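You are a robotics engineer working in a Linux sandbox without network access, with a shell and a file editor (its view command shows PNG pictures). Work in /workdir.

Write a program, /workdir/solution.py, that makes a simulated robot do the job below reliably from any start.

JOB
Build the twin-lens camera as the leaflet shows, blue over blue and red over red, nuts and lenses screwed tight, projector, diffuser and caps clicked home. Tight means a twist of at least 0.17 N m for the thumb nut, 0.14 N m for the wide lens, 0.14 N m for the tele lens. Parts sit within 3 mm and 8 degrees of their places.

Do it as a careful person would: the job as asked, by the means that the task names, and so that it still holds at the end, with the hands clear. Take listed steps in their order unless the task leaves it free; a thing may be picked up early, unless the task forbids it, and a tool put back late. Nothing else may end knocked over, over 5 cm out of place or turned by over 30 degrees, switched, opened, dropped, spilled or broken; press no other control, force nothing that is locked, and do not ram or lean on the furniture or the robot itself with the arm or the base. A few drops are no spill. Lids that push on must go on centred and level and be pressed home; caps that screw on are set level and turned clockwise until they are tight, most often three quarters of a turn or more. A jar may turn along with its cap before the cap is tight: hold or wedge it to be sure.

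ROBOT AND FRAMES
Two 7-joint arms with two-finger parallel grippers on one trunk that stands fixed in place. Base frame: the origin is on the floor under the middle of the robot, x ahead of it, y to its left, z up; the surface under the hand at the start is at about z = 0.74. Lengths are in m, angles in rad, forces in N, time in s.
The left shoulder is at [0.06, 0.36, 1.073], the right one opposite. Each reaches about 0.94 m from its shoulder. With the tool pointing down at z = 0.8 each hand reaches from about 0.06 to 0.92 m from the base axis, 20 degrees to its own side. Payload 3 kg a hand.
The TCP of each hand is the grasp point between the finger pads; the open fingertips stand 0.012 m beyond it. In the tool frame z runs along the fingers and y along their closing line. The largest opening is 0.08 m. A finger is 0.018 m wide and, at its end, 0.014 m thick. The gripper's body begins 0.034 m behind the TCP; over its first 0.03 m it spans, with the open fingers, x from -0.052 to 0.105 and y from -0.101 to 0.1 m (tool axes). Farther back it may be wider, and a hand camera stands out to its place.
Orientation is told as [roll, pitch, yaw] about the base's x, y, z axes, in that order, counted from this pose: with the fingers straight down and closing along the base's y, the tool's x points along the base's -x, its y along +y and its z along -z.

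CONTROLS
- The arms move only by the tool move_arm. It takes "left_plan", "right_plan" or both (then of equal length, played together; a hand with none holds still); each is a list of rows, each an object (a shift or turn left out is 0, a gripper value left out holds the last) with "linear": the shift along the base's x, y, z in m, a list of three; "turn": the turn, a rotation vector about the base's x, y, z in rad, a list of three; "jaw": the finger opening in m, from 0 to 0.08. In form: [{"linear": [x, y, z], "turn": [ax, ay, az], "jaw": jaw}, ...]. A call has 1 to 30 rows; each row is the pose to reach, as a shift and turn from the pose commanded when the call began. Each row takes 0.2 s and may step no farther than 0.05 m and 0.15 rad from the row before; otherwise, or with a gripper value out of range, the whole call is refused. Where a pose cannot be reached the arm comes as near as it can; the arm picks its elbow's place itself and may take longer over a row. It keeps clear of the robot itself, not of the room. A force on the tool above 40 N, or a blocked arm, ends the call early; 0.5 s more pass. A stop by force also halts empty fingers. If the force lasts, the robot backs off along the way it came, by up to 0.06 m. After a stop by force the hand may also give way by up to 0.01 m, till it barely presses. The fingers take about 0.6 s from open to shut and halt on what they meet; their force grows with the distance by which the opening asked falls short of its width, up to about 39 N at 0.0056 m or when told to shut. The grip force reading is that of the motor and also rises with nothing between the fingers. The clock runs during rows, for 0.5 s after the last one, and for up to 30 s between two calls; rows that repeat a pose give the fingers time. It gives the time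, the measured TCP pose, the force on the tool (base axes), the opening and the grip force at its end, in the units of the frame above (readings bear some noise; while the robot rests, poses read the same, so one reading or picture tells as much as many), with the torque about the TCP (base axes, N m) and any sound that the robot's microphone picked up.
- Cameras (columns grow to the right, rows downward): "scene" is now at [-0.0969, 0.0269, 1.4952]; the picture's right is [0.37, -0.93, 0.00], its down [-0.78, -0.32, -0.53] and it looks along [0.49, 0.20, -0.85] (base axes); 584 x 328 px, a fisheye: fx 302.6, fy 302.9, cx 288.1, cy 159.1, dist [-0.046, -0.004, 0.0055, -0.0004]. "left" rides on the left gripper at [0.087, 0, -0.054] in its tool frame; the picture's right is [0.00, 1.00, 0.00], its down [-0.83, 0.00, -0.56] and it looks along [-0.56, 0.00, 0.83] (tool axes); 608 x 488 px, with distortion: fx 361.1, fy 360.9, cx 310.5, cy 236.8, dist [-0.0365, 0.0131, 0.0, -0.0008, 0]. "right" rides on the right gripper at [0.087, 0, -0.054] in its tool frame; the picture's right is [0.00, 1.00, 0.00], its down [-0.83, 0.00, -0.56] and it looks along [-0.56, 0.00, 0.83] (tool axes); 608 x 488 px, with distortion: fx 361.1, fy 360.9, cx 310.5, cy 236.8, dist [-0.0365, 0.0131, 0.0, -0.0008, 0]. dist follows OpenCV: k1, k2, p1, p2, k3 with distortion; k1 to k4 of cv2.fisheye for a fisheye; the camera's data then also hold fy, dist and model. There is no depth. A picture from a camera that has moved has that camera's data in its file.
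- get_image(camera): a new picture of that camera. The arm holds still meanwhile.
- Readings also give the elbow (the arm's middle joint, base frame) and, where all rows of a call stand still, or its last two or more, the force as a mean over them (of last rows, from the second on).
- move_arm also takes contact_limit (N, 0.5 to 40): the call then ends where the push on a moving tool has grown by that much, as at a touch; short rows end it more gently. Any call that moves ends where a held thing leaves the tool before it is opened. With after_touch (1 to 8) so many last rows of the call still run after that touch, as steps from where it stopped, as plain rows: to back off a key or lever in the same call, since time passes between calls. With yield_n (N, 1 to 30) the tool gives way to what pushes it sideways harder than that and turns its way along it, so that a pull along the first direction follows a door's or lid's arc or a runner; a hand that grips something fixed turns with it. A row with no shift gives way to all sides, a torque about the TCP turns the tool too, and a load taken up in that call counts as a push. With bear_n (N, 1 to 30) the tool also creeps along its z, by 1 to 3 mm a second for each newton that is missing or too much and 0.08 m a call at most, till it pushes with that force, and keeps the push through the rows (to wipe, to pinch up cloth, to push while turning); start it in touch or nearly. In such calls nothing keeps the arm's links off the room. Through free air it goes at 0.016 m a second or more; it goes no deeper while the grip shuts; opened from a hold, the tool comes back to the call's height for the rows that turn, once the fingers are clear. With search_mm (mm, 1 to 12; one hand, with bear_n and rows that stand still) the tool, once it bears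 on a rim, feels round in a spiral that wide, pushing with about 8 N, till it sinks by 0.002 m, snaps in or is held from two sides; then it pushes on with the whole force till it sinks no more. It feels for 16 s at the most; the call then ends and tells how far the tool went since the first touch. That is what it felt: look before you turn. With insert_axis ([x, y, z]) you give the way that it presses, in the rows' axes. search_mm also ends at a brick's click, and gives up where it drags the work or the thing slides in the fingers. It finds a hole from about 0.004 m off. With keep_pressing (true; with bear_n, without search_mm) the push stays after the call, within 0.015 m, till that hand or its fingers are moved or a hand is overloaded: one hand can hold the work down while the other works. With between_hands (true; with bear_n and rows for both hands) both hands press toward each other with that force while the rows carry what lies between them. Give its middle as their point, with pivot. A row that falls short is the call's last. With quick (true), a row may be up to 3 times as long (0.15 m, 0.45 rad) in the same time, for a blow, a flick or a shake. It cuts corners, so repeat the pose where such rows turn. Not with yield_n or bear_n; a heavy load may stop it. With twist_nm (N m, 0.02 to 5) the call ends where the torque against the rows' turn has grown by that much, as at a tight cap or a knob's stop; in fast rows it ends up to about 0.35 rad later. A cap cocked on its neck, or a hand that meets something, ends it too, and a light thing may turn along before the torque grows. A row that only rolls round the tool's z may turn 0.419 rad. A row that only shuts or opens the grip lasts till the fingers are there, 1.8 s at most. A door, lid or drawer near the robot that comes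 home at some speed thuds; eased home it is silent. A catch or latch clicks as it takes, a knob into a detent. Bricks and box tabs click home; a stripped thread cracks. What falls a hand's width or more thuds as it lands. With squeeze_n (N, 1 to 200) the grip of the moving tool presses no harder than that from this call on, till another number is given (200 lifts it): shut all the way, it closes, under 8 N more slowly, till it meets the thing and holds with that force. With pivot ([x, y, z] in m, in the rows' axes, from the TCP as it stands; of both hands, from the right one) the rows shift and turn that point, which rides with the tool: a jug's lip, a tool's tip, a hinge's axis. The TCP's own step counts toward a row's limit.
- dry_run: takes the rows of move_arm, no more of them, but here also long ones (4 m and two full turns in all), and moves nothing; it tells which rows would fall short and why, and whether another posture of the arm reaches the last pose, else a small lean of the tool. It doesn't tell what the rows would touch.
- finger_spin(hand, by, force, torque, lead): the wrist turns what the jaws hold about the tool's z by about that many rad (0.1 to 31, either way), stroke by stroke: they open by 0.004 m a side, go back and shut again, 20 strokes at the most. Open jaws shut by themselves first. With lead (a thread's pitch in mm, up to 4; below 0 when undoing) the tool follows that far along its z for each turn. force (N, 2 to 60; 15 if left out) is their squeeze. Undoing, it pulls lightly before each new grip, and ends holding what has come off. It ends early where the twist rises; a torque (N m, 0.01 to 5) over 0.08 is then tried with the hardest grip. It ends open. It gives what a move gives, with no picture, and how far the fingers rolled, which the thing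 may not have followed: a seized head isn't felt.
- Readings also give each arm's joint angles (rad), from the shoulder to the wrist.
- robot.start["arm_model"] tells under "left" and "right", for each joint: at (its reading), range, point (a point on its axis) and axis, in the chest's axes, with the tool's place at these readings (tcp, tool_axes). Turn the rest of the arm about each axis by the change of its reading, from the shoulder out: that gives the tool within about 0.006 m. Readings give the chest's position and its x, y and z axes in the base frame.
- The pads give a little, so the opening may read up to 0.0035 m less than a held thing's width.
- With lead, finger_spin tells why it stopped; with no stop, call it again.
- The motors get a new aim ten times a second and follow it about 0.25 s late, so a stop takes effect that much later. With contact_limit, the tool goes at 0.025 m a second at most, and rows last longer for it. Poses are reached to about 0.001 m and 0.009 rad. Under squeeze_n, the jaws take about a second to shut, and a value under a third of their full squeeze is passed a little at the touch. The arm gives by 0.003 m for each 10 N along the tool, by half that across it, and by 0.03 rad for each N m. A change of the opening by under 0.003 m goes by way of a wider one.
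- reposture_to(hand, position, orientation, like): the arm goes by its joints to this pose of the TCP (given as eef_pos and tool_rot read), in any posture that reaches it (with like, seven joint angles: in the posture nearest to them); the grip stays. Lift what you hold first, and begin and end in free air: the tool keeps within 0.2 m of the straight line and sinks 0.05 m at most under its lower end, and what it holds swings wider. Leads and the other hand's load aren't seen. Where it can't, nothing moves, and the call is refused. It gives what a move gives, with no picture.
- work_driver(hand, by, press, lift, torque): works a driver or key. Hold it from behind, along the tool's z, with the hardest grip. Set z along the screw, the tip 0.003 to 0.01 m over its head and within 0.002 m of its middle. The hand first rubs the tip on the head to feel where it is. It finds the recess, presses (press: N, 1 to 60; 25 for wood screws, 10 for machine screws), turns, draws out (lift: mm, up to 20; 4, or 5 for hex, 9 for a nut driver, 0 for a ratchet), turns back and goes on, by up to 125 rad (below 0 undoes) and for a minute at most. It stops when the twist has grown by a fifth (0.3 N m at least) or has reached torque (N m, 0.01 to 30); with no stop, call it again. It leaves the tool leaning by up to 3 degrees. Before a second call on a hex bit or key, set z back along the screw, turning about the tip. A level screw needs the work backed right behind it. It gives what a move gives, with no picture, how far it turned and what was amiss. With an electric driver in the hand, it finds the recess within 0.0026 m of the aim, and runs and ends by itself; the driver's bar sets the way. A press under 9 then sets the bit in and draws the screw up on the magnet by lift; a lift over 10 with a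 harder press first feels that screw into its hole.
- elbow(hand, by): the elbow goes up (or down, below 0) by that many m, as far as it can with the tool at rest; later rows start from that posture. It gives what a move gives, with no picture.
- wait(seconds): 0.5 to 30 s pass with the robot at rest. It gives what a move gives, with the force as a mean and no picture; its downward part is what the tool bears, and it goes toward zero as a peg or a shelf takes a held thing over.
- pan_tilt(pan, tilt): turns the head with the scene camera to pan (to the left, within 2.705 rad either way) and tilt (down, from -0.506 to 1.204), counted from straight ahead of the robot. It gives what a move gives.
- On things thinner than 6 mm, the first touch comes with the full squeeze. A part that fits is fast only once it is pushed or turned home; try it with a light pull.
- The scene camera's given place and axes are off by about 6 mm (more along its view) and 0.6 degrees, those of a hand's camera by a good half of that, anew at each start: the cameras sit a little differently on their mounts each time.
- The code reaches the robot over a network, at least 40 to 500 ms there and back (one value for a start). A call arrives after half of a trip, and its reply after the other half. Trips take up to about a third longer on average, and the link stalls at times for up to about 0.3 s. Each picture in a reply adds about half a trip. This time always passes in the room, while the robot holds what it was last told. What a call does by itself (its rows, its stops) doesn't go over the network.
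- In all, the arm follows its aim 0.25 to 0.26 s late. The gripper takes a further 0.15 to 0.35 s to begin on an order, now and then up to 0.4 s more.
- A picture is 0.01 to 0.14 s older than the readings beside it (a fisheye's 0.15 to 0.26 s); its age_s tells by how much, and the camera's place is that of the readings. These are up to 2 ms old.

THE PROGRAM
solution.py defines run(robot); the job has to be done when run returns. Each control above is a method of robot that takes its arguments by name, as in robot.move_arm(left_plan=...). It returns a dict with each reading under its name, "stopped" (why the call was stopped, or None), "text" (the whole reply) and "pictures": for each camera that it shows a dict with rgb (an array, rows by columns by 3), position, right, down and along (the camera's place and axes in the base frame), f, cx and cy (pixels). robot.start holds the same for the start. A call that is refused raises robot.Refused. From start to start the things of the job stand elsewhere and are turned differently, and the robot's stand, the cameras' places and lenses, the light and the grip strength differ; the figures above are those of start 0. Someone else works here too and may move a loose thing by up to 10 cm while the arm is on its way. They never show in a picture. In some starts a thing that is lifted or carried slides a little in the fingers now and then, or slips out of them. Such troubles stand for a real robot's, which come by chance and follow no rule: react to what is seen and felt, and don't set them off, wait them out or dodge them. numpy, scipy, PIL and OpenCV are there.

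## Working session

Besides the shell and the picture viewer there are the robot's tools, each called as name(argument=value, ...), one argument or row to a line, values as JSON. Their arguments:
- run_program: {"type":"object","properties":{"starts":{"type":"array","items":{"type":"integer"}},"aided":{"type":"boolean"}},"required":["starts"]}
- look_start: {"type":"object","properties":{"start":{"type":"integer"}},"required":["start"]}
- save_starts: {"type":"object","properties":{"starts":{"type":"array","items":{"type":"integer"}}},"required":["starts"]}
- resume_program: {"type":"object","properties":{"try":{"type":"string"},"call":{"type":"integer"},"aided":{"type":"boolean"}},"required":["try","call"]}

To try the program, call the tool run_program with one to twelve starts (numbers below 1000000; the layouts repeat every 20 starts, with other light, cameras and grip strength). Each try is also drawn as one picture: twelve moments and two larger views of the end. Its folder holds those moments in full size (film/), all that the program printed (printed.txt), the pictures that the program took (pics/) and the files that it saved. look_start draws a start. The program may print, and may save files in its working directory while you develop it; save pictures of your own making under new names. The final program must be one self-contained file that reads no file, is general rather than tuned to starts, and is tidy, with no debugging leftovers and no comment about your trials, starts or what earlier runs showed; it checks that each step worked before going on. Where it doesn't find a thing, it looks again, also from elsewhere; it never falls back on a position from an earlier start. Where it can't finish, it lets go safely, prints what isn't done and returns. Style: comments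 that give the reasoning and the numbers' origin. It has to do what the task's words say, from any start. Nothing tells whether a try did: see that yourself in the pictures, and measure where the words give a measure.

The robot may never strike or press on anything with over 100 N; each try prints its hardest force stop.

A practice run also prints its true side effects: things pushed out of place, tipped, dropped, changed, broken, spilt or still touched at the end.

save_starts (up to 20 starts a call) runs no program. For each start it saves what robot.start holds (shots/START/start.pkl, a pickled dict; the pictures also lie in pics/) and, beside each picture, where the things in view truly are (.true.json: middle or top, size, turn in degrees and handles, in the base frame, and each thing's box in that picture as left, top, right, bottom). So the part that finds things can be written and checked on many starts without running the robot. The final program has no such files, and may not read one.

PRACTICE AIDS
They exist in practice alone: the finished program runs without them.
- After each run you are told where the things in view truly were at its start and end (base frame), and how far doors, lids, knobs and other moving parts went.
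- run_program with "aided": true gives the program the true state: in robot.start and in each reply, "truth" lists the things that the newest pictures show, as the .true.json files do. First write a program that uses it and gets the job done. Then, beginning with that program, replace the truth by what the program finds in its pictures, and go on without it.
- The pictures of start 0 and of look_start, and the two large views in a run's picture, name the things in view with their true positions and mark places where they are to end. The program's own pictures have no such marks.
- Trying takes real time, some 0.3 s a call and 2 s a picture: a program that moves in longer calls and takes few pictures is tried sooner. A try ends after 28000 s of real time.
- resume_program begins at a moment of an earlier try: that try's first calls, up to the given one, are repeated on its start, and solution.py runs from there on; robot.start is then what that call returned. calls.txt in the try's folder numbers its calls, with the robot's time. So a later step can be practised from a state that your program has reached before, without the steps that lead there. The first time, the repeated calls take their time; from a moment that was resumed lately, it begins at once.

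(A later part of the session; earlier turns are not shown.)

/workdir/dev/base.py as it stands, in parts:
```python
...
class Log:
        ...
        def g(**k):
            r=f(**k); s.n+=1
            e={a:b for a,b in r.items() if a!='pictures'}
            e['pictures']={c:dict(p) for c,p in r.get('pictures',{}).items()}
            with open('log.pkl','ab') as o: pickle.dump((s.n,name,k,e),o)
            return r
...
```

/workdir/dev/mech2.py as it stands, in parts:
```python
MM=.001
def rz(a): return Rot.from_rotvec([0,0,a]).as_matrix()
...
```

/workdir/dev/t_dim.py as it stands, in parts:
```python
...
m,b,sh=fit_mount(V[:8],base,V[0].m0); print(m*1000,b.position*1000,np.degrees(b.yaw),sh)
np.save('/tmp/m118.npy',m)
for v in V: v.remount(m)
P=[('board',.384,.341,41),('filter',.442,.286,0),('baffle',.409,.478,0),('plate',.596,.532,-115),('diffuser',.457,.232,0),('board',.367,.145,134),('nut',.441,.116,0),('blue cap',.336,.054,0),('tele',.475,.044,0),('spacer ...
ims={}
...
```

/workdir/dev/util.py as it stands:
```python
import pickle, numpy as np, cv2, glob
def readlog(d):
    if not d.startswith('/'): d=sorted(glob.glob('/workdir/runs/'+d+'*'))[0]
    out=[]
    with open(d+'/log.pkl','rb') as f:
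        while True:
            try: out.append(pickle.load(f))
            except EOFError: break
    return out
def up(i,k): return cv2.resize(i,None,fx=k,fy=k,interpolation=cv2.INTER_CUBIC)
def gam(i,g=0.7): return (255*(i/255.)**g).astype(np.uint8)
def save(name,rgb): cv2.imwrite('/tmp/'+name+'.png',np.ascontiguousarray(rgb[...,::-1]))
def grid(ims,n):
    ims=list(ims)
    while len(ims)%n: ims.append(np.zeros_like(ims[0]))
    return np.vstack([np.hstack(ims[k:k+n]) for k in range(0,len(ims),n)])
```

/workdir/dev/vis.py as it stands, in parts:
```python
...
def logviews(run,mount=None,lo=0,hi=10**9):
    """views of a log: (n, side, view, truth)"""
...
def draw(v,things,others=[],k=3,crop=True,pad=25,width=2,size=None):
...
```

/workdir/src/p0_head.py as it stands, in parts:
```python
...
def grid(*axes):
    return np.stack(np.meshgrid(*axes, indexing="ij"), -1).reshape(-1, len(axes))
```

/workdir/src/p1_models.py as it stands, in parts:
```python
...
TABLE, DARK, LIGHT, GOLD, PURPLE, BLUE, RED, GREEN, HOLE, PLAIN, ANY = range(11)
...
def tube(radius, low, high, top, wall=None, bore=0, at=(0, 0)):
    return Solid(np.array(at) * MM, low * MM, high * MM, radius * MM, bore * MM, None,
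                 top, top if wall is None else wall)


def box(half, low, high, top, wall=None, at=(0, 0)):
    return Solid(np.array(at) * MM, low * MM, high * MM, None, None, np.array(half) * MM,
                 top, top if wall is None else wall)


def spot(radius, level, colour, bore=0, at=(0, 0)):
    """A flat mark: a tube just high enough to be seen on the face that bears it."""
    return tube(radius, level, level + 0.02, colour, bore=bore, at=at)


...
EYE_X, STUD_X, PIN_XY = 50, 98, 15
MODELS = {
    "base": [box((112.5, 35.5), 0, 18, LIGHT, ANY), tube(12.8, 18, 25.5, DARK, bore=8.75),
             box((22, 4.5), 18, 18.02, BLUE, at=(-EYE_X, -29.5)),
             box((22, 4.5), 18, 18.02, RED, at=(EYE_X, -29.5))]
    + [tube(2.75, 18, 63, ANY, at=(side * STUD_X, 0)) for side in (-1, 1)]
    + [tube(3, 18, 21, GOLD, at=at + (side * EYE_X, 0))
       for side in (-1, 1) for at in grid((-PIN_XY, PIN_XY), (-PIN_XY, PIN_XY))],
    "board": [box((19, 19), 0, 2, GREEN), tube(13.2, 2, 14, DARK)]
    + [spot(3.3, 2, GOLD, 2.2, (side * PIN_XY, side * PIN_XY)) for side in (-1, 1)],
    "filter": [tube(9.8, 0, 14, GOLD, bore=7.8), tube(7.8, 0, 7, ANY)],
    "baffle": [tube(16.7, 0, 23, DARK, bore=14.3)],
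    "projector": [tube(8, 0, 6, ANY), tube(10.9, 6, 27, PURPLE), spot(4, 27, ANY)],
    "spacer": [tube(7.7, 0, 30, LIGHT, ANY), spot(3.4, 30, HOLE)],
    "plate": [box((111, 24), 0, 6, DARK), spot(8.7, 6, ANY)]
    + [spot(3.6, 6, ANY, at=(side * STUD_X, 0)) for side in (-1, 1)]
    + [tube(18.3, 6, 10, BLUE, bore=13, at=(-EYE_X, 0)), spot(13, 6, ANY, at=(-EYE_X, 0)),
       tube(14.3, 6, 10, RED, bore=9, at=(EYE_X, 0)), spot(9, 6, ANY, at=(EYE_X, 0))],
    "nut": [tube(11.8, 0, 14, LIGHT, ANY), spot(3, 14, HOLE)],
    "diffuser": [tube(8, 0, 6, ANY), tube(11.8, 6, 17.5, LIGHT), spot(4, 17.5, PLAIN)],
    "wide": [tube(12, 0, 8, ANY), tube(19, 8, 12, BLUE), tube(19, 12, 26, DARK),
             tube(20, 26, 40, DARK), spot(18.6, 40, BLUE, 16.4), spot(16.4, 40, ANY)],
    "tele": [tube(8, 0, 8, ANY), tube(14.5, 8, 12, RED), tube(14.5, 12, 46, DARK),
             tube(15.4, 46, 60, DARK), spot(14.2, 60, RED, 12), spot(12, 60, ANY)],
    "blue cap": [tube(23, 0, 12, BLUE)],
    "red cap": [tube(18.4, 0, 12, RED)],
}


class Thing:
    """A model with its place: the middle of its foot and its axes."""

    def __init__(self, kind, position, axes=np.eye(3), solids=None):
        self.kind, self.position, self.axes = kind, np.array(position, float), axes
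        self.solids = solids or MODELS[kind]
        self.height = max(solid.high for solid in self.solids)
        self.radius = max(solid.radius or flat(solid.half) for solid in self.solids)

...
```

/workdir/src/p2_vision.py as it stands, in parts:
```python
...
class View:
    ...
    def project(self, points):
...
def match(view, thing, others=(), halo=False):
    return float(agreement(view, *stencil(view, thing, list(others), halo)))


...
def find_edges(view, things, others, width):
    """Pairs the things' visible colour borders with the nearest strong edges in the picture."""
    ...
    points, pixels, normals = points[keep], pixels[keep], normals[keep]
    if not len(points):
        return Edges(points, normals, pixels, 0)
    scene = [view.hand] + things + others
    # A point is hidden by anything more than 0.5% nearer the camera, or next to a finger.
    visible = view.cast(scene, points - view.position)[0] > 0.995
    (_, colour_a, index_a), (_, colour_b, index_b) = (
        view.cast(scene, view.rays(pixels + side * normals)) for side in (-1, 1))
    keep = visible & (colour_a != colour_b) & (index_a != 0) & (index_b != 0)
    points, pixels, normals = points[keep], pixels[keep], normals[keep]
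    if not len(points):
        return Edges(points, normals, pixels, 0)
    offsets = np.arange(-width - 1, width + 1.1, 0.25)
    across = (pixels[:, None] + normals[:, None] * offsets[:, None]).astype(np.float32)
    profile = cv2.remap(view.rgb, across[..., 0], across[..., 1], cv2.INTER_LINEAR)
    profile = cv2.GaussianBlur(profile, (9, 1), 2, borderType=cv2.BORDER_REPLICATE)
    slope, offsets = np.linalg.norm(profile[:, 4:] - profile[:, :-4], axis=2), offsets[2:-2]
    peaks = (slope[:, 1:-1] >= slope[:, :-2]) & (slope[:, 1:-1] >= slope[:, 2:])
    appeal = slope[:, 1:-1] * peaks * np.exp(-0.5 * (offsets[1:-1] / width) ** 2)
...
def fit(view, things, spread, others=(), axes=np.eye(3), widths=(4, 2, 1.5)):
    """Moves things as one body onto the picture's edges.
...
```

View /tmp/a.png

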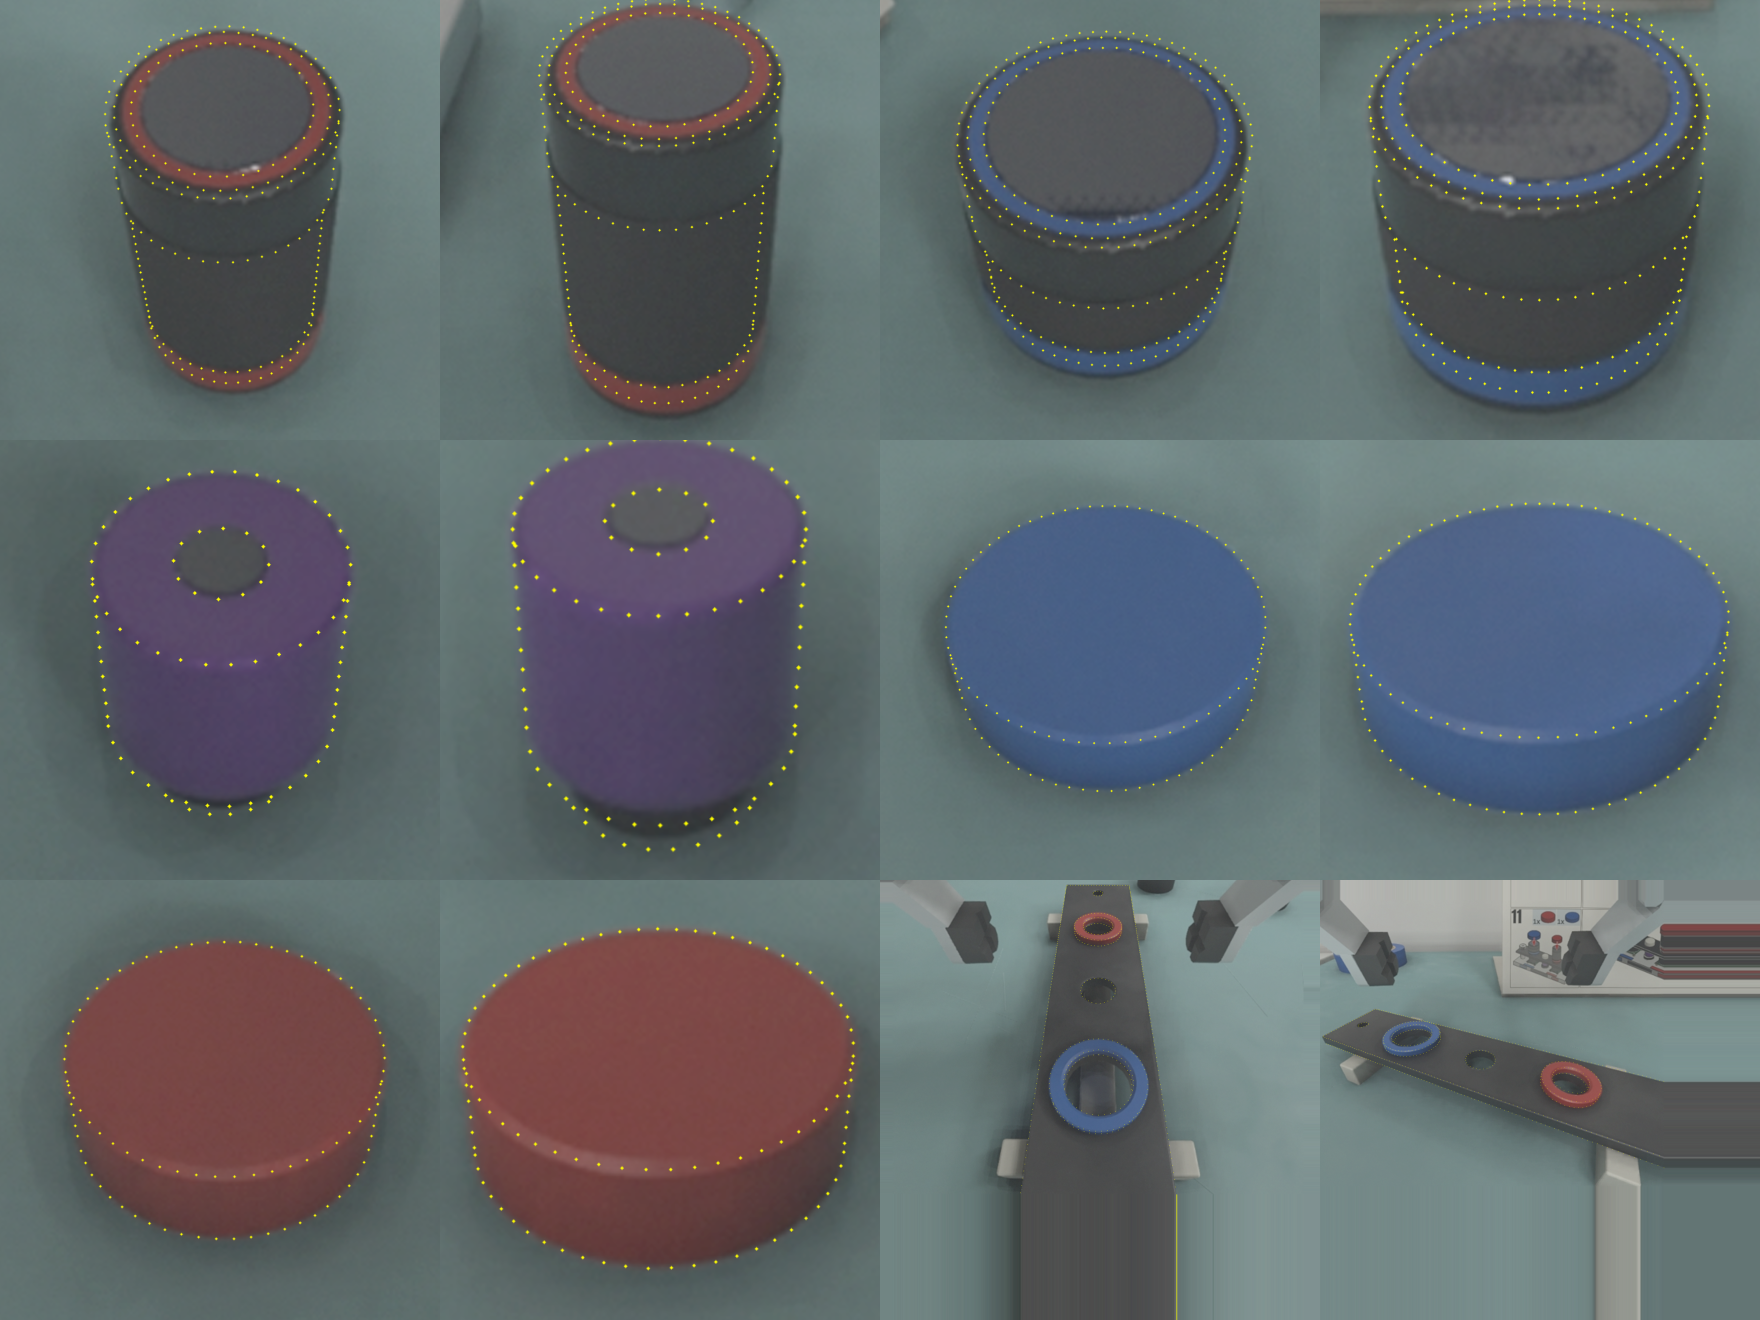

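```bash
cd /workdir/dev && cat > t_dim2.py <<'E'
from vis import *
m=np.load('/tmp/m118.npy')
V=logviews('014',{'left':m})
W={v.n:v for v in logviews('011',{'left':m})}
P=[('board',.384,.341,41),('filter',.442,.286,0),('baffle',.409,.478,0),('plate',.596,.532,-115),('diffuser',.457,.232,0),('board2',.367,.145,134),('nut',.441,.116,0),('blue cap',.336,.054,0),('tele',.475,.044,0),('spacer',.581,.029,0),('wide',.661,.122,0),('red cap',.701,-.046,0),('projector',.494,-.119,0)]
G=grid((-15,15),(-15,15))
F={
'board':(lambda h,t,r,H,a,b:[box((h,h),0,t,GREEN),tube(r,t,H,DARK)]+[spot(a,t,GOLD,b,(s*15,s*15)) for s in(-1,1)],[19,2,13.2,14,3.3,2.2]),
'filter':(lambda r,lo,H,b,g:[tube(r,lo,H,GOLD,bore=b),tube(b,lo,g,ANY)],[9.6,.3,14,7.8,8]),
'baffle':(lambda r,lo,H,b:[tube(r,lo,H,DARK,bore=b)],[16.6,0,23,14.3]),
'projector':(lambda f,lo,r,H,s:[tube(f,0,lo,ANY),tube(r,lo,H,PURPLE),spot(s,H,ANY)],[7.3,8,10.7,27,4]),
'spacer':(lambda r,H,s:[tube(r,0,H,LIGHT,ANY),spot(s,H,HOLE)],[7.7,30,4.4]),
'nut':(lambda lo,r,H,s:[tube(6,0,lo,ANY),tube(r,lo,H,LIGHT,ANY),spot(s,H,HOLE)],[4,11.8,14,3.2]),
'diffuser':(lambda lo,r,H:[tube(7,0,lo,ANY),tube(r,lo,H,LIGHT),spot(4,H,PLAIN)],[6,11.3,17]),
'wide':(lambda lo,b,r,H,a,c:[tube(12,0,lo,ANY),tube(r,lo,b,BLUE),tube(r,b,H,DARK),spot(a,H,BLUE,c),spot(c,H,ANY)],[5,11,19.7,39.7,18.4,15.8]),
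'tele':(lambda lo,b,r,H,a,c:[tube(8,0,lo,ANY),tube(r,lo,b,RED),tube(r,b,H,DARK),spot(a,H,RED,c),spot(c,H,ANY)],[5,11,15.1,59.7,13.8,11.2]),
'blue cap':(lambda r,lo,H:[tube(r,lo,H,BLUE)],[23,0,12]),
'red cap':(lambda r,lo,H:[tube(r,lo,H,RED)],[18.4,0,12]),
'plate':(lambda L,w,t,h,s,H,a,b,c,d:[box((L,w),0,t,DARK),spot(h,t,ANY)]+[spot(s,t,ANY,at=(q*98,0)) for q in(-1,1)]+[tube(a,t,H,BLUE,bore=b,at=(-50,0)),spot(b,t,ANY,at=(-50,0)),tube(c,t,H,RED,bore=d,at=(50,0)),spot(d,t,ANY,at=(50,0))],[111,24,6,8.7,3.6,10,18.3,13,14.3,9]),
'base':(lambda L,w,t,so,sH,sb,pl,pw,py,sr,sT,gr,gH:[box((L,w),0,t,LIGHT,ANY),tube(so,t,sH,DARK,bore=sb),box((pl,pw),t,t+.02,BLUE,at=(-50,py)),box((pl,pw),t,t+.02,RED,at=(50,py))]+[tube(sr,t,sT,ANY,at=(q*98,0)) for q in(-1,1)]+[tube(gr,t,gH,GOLD,at=at+(q*50,0)) for q in(-1,1) for at in G],[112.5,35.5,18,12.8,25.5,8.75,22,4.5,-29.5,2.75,63,3,22]),
}
def cost(k,p,pos,yaw,views):
    t=Thing(k,pos,rz(yaw),F[k][0](*p)); c=0;n=0
    for v in views:
        e=find_edges(v,[t],[],2)
        r=((v.project(e.points)-e.pixels)*e.normals).sum(1)
        c+=np.exp(-.5*(r/.7)**2).sum(); n+=e.expected
    return -c/n
for k in sys.argv[1].split(','):
    if k=='base': views=V[:8]; pos=np.array([.539,.20245,.74]); yaw=np.radians(-93.68)
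    else:
        i=[p[0] for p in P].index(k); _,x,y,yaw=P[i]; views=V[8+3*i:11+3*i]; yaw=np.radians(yaw)
        pos=np.array([x,y,.754 if k=='plate' else .74])
        if k=='diffuser': pos=np.array([.408,.256,.74]); views=[v for v in V if v.n in (43,46,50,10,16,4)]
    p=np.array(F[k][1],float)
    x=np.r_[p,0,0,0]
    f=lambda x:cost(k,x[:-3],pos+np.r_[x[-3:-1],0]*MM,yaw+x[-1]*.01,views)
    c0=c=f(x)
    for step in (.6,.3,.3,.15,.08):
        for j in list(range(len(x)))[::-1]:
            if j==len(x)-1 and k not in('base','plate','board'): continue
            for s in (step,-step):
                while True:
                    y=x.copy(); y[j]+=s; d=f(y)
                    if d<c-1e-4: x,c=y,d
                    else: break
    print(k,'%.2f->%.2f'%(c0,c),dict(zip(F[k][0].__code__.co_varnames,np.round(x[:-3],1).tolist())),x[-3:])
E
python3 t_dim2.py "board,filter,baffle,projector,spacer,nut,diffuser" & python3 t_dim2.py "wide,tele,blue cap,red cap,plate,base"; wait
```

```text
board -0.60->-0.77 {'h': 18.7, 't': 2.4, 'r': 13.3, 'H': 14.1, 'a': 3.4, 'b': 2.1} [-0.45 -0.08  0.45]
filter -0.46->-0.73 {'r': 9.8, 'lo': 0.6, 'H': 14.0, 'b': 8.0, 'g': 8.4} [0.16 0.45 0.  ]
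baffle -0.79->-0.88 {'r': 16.6, 'lo': 0.7, 'H': 23.2, 'b': 14.5} [-0.22  0.    0.  ]
projector -0.53->-0.71 {'f': 7.3, 'lo': 7.5, 'r': 10.7, 'H': 27.1, 's': 4.0} [0.52 0.08 0.  ]
spacer -0.43->-0.56 {'r': 7.7, 'H': 30.0, 's': 4.5} [0.37 0.15 0.  ]
nut -0.57->-0.81 {'lo': 4.4, 'r': 11.8, 'H': 14.2, 's': 3.4} [0.3 0.  0. ]
diffuser -0.00->-0.00 {'lo': 6.0, 'r': 11.3, 'H': 17.0} [0. 0. 0.]
wide -0.32->-0.69 {'lo': 6.6, 'b': 12.6, 'r': 19.2, 'H': 40.4, 'a': 18.0, 'c': 15.9} [0.3  0.45 0.  ]
tele -0.35->-0.71 {'lo': 6.5, 'b': 14.5, 'r': 15.7, 'H': 60.3, 'a': 13.6, 'c': 11.5} [-0.3  -0.68  0.  ]
blue cap -0.30->-0.81 {'r': 23.1, 'lo': -0.4, 'H': 11.4} [-0.3   0.22  0.  ]
red cap -0.61->-0.79 {'r': 18.4, 'lo': 0.2, 'H': 11.8} [-0.08  0.3   0.  ]
plate -0.54->-0.70 {'L': 110.8, 'w': 23.5, 't': 6.4, 'h': 8.8, 's': 3.9, 'H': 10.2, 'a': 18.2, 'b': 13.6, 'c': 14.3, 'd': 9.7} [0.   0.15 0.08]
base -0.72->-0.75 {'L': 112.2, 'w': 35.4, 't': 18.2, 'so': 12.8, 'sH': 26.0, 'sb': 8.8, 'pl': 22.0, 'pw': 4.5, 'py': -29.5, 'sr': 2.9, 'sT': 62.3, 'gr': 2.9, 'gH': 21.7} [0.   0.08 0.  ]
```

```bash
cd /workdir && python3 - <<'E'
s=open('src/p1_models.py').read()
i=s.index('MODELS = {'); j=s.index('class Thing')
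s=s[:i]+'''MODELS = {
    "base": [box((112.3, 35.5), 0, 18, LIGHT, ANY), tube(12.8, 18, 26, DARK, bore=8.8),
             box((22, 4.5), 18, 18.02, BLUE, at=(-EYE_X, -29.5)),
             box((22, 4.5), 18, 18.02, RED, at=(EYE_X, -29.5))]
    + [tube(2.9, 18, 62.3, ANY, at=(side * STUD_X, 0)) for side in (-1, 1)]
    + [tube(2.9, 18, 21.7, GOLD, at=at + (side * EYE_X, 0))
       for side in (-1, 1) for at in grid((-PIN_XY, PIN_XY), (-PIN_XY, PIN_XY))],
    "board": [box((18.8, 18.8), 0, 2.2, GREEN), tube(13.3, 2.2, 14, DARK)]
    + [spot(3.4, 2.2, GOLD, 2.1, (side * PIN_XY, side * PIN_XY)) for side in (-1, 1)],
    "filter": [tube(9.7, 0.5, 14, GOLD, bore=8), tube(8, 0, 8.4, ANY)],
    "baffle": [tube(16.6, 0.5, 23, DARK, bore=14.5)],
    "projector": [tube(7.3, 0, 7.5, ANY), tube(10.7, 7.5, 27, PURPLE), spot(4, 27, ANY)],
    "spacer": [tube(7.7, 0, 30, LIGHT, ANY), spot(4.5, 30, HOLE)],
    "plate": [box((110.8, 23.7), 0, 6.2, DARK), spot(8.8, 6.2, ANY)]
    + [spot(3.9, 6.2, ANY, at=(side * STUD_X, 0)) for side in (-1, 1)]
    + [tube(18.2, 6.2, 10, BLUE, bore=13.6, at=(-EYE_X, 0)), spot(13.6, 6.2, ANY, at=(-EYE_X, 0)),
       tube(14.3, 6.2, 10, RED, bore=9.7, at=(EYE_X, 0)), spot(9.7, 6.2, ANY, at=(EYE_X, 0))],
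    "nut": [tube(6, 0, 4.2, ANY), tube(11.8, 4.2, 14, LIGHT, ANY), spot(3.4, 14, HOLE)],
    "diffuser": [tube(7, 0, 6, ANY), tube(11.3, 6, 17, LIGHT), spot(4, 17, PLAIN)],
    "wide": [tube(12, 0, 6, ANY), tube(19.3, 6, 12, BLUE), tube(19.3, 12, 40, DARK),
             spot(18, 40, BLUE, 15.9), spot(15.9, 40, ANY)],
    "tele": [tube(8, 0, 6, ANY), tube(15.3, 6, 13, RED), tube(15.3, 13, 60, DARK),
             spot(13.6, 60, RED, 11.4), spot(11.4, 60, ANY)],
    "blue cap": [tube(23, 0, 11.7, BLUE)],
    "red cap": [tube(18.4, 0, 11.7, RED)],
}


'''+s[j:]
open('src/p1_models.py','w').write(s)
E
cd dev; cat > t_dim3.py <<'E'
from vis import *
m=np.load('/tmp/m118.npy')
W={v.n:v for v in logviews('011',{'left':m})}
T=[(161,'diffuser',[.457,.232,.74]),(179,'diffuser',[.532,.204,.789]),(194,'wide',[.661,.122,.74]),(214,'wide',[.535,.254,.794]),(228,'tele',[.475,.044,.74]),(248,'tele',[.524,.153,.794]),(99,'nut',[.441,.116,.74]),(117,'nut',[.539,.302,.794])]
ims=[]
for n,k,p in T:
    v=W[n]; t=Thing(k,p)
    (f,),s=fit(v,[t],(3*MM,3*MM,0,0,0,0)); (g,),s2=fit(v,[t],(3*MM,3*MM,3*MM,0,0,0))
    print(n,k,(f.position-t.position)*1000,round(s,2),round(match(v,f),2),(g.position-t.position)*1000,round(s2,2))
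    ims.append(cv2.resize(draw(v,[f],k=4,pad=0),(440,440),interpolation=cv2.INTER_AREA))
save('a',util.grid(ims,4))
E
python3 t_dim3.py; python3 t_dim.py nut >/tmp/o; cat /tmp/o; python3 t_dim3.py >/dev/null
```

```text
161 diffuser [-0.9   0.38  0.  ] 0.53 0.93 [ 0.34  0.36 -0.96] 0.57
179 diffuser [-0.13  2.36  0.  ] 0.53 0.97 [-0.14  2.22 -0.14] 0.53
194 wide [ 0.82 -0.88  0.  ] 0.63 0.92 [ 0.7  -0.9   0.09] 0.62
214 wide [-0.52 -0.4   0.  ] 0.76 0.95 [-0.73  0.13  0.7 ] 0.7
228 tele [ 0.66 -0.18  0.  ] 0.65 0.94 [ 0.31 -0.22  0.33] 0.67
248 tele [ 0.26 -0.55  0.  ] 0.63 0.95 [ 0.27 -0.21  0.43] 0.66
99 nut [-0.13 -0.03  0.  ] 0.9 0.98 [-0.78 -0.03  0.43] 1.0
117 nut [-0.1  -0.19  0.  ] 1.0 0.95 [-0.16 -0.02  0.19] 1.0
[ -1.13 -40.02 -91.05  -3.39   4.53   2.25] [539.01 202.49 740.32] -93.67105085376157 0.8649935885693351
board ['[-0.16  0.02] 0.83 m0.95 dz0.0', '[-0.43 -0.28] 0.84 m0.96 dz0.2', '[-0.04 -0.13] 0.95 m0.95 dz-0.0']
filter ['[0.46 0.29] 0.83 m0.95 dz0.7', '[0.25 0.39] 0.86 m0.97 dz0.9', '[0.35 0.49] 0.89 m0.97 dz-0.1']
baffle ['[ 0.02 -0.1 ] 1.00 m0.98 dz0.5', '[ 0.05 -0.37] 0.92 m0.99 dz0.4', '[ 0.04 -0.04] 0.93 m0.99 dz0.3']
plate ['[ 0.4  -0.11] 0.87 m0.97 dz0.3', '[-0.33  0.12] 0.78 m0.91 dz0.6', '[0.52 0.32] 0.85 m0.96 dz0.3']
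diffuser ['[0. 0.] 0.00 m0.00 dz0.0', '[0. 0.] 0.00 m0.00 dz0.0', '[0. 0.] 0.00 m0.00 dz0.0']
board ['[0.77 0.14] 0.77 m0.95 dz0.3', '[ 0.72 -0.37] 0.73 m0.94 dz0.2', '[0.61 0.04] 0.88 m0.95 dz-0.4']
nut ['[ 0.49 -0.16] 0.90 m1.00 dz-0.4', '[ 0.53 -0.42] 1.00 m0.99 dz0.4', '[0.74 0.11] 0.97 m0.99 dz0.3']
blue cap ['[-0.29  0.11] 0.97 m1.00 dz0.0', '[-0.37  0.47] 0.95 m1.00 dz0.2', '[-0.38  0.15] 0.95 m1.00 dz0.1']
tele ['[ 0.25 -0.6 ] 0.75 m0.95 dz1.1', '[-0.08 -1.04] 0.69 m0.96 dz1.2', '[ 0.21 -0.64] 0.68 m0.96 dz0.4']
spacer ['[0.38 0.18] 0.66 m0.95 dz0.7', '[ 0.59 -0.04] 0.62 m0.93 dz2.3', '[0.45 0.25] 0.57 m0.92 dz-0.2']
wide ['[0.74 0.36] 0.86 m0.95 dz0.6', '[ 0.68 -0.09] 0.78 m0.96 dz0.8', '[1.01 0.41] 0.75 m0.90 dz0.6']
red cap ['[-0.05  0.01] 0.93 m0.99 dz0.6', '[0.11 0.  ] 0.97 m1.00 dz0.5', '[0.34 0.43] 0.93 m0.99 dz0.3']
projector ['[ 0.72 -0.08] 0.81 m0.95 dz1.0', '[ 0.57 -0.37] 0.80 m0.97 dz0.8', '[0.67 0.21] 0.91 m0.94 dz0.3']
```

View /tmp/a.png

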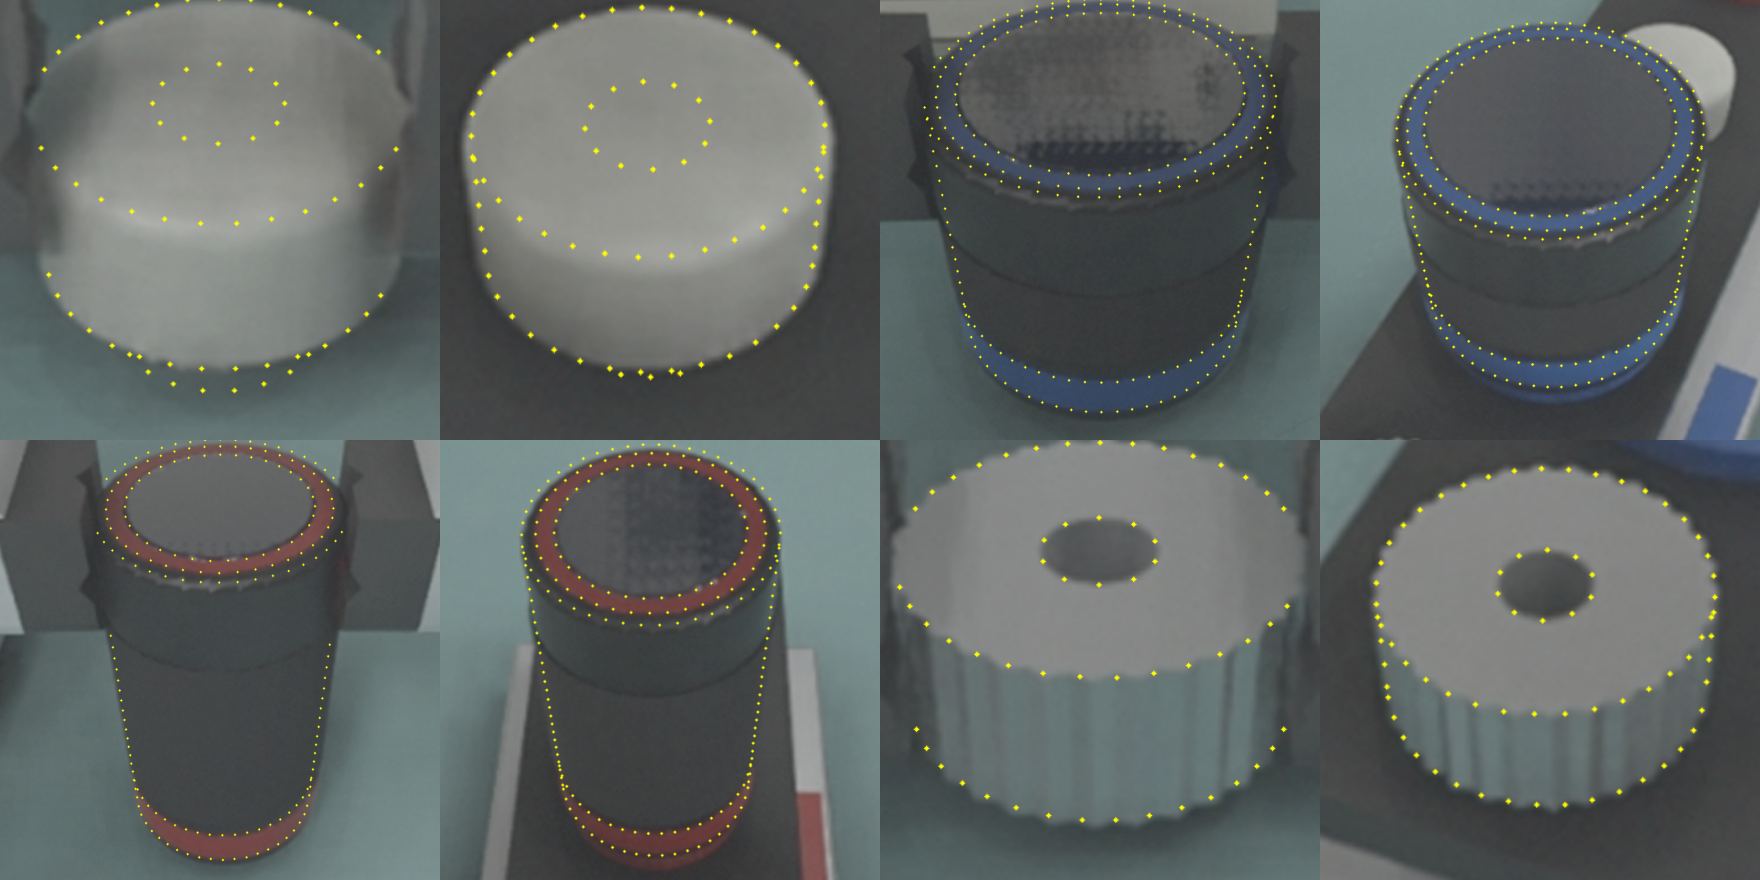

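```bash
cd /workdir && python3 - <<'E'
s=open('src/p2_vision.py').read()
s=s.replace("""    keep = visible & (colour_a != colour_b) & (index_a != 0) & (index_b != 0)
""","""    keep = visible & (colour_a != colour_b) & (index_a != 0) & (index_b != 0)
    keep &= (colour_a != PLAIN) & (colour_b != PLAIN)
""")
open('src/p2_vision.py','w').write(s)
E
cd dev; cat > t_dim4.py <<'E'
from vis import *
m=np.load('/tmp/m118.npy')
V=logviews('014',{'left':m}); W={v.n:v for v in logviews('011',{'left':m})}
D={'diffuser':[(W[161],[.457,.232,.74]),(W[179],[.532,.2063,.789]),(W[180],[.532,.2063,.789])]+[(v,[.457,.232,.74]) for v in V if v.n in (10,13,19,43,46)],
'wide':[(W[194],[.661,.122,.74]),(W[214],[.535,.254,.794]),(W[212],[.535,.254,.794])]+[(v,[.661,.122,.74]) for v in V[38:41]],
'tele':[(W[228],[.475,.044,.74]),(W[248],[.524,.153,.794]),(W[246],[.524,.153,.794])]+[(v,[.475,.044,.74]) for v in V[32:35]]}
F={'diffuser':(lambda lo,r,H:[tube(5,0,lo,ANY),tube(r,lo,H,LIGHT),spot(4,H,PLAIN)],[6,11.8,16.5]),
'wide':(lambda lo,b,r,H,T,a,c:[tube(12,0,lo,ANY),tube(r,lo,b,BLUE),tube(r,b,H,DARK),tube(a,H,T,BLUE,DARK),spot(c,T,ANY)],[6,12,19.8,38.8,40,18,15.9]),
'tele':(lambda lo,b,r,H,T,a,c:[tube(8,0,lo,ANY),tube(r,lo,b,RED),tube(r,b,H,DARK),tube(a,H,T,RED,DARK),spot(c,T,ANY)],[6,13,15.6,58.5,60,13.6,11.4])}
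for k in D:
    p=np.array(F[k][1],float); pos=[np.array(q) for v,q in D[k]]
    def cost(p):
        c=0
        for (v,_),q in zip(D[k],pos):
            e=find_edges(v,[Thing(k,q,solids=F[k][0](*p))],[],2)
            r=((v.project(e.points)-e.pixels)*e.normals).sum(1); c-=np.exp(-.5*(r/.7)**2).sum()/max(1,e.expected)
        return c/len(pos)
    for step in (.4,.3,.2,.1):
        pos=[fit(v,[Thing(k,q,solids=F[k][0](*p))],(3*MM,3*MM,0,0,0,0))[0][0].position for (v,_),q in zip(D[k],pos)]
        c=cost(p)
        for j in range(len(p)):
            for s in (step,-step):
                while True:
                    y=p.copy(); y[j]+=s; d=cost(y)
                    if d<c-1e-4: p,c=y,d
                    else: break
    print(k,round(c,2),dict(zip(F[k][0].__code__.co_varnames,np.round(p,1).tolist())),[((q-q0)*1000)[:2] for q,(v,q0) in zip(pos,D[k])])
E
python3 t_dim4.py
```

```text
diffuser -0.93 {'lo': 6.4, 'r': 11.8, 'H': 16.1} [array([-0.13,  0.35]), array([-0.21, -0.62]), array([-0.22, -0.35]), array([0.31, 0.24]), array([ 0.52, -0.55]), array([0.66, 0.6 ]), array([-0.36,  0.27]), array([-0.43,  1.33])]
wide -0.69 {'lo': 6.4, 'b': 12.6, 'r': 19.9, 'H': 39.1, 'T': 40.0, 'a': 18.3, 'c': 16.1} [array([ 1.49, -0.97]), array([-0.34, -0.93]), array([-0.15, -1.48]), array([1.07, 0.38]), array([ 0.84, -0.36]), array([1.36, 0.38])]
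tele -0.72 {'lo': 6.8, 'b': 13.1, 'r': 15.9, 'H': 57.9, 'T': 59.9, 'a': 14.0, 'c': 11.6} [array([ 1.23, -0.42]), array([ 0.22, -1.21]), array([ 0.19, -1.59]), array([ 0.73, -0.66]), array([ 0.19, -1.43]), array([ 0.73, -0.65])]
```

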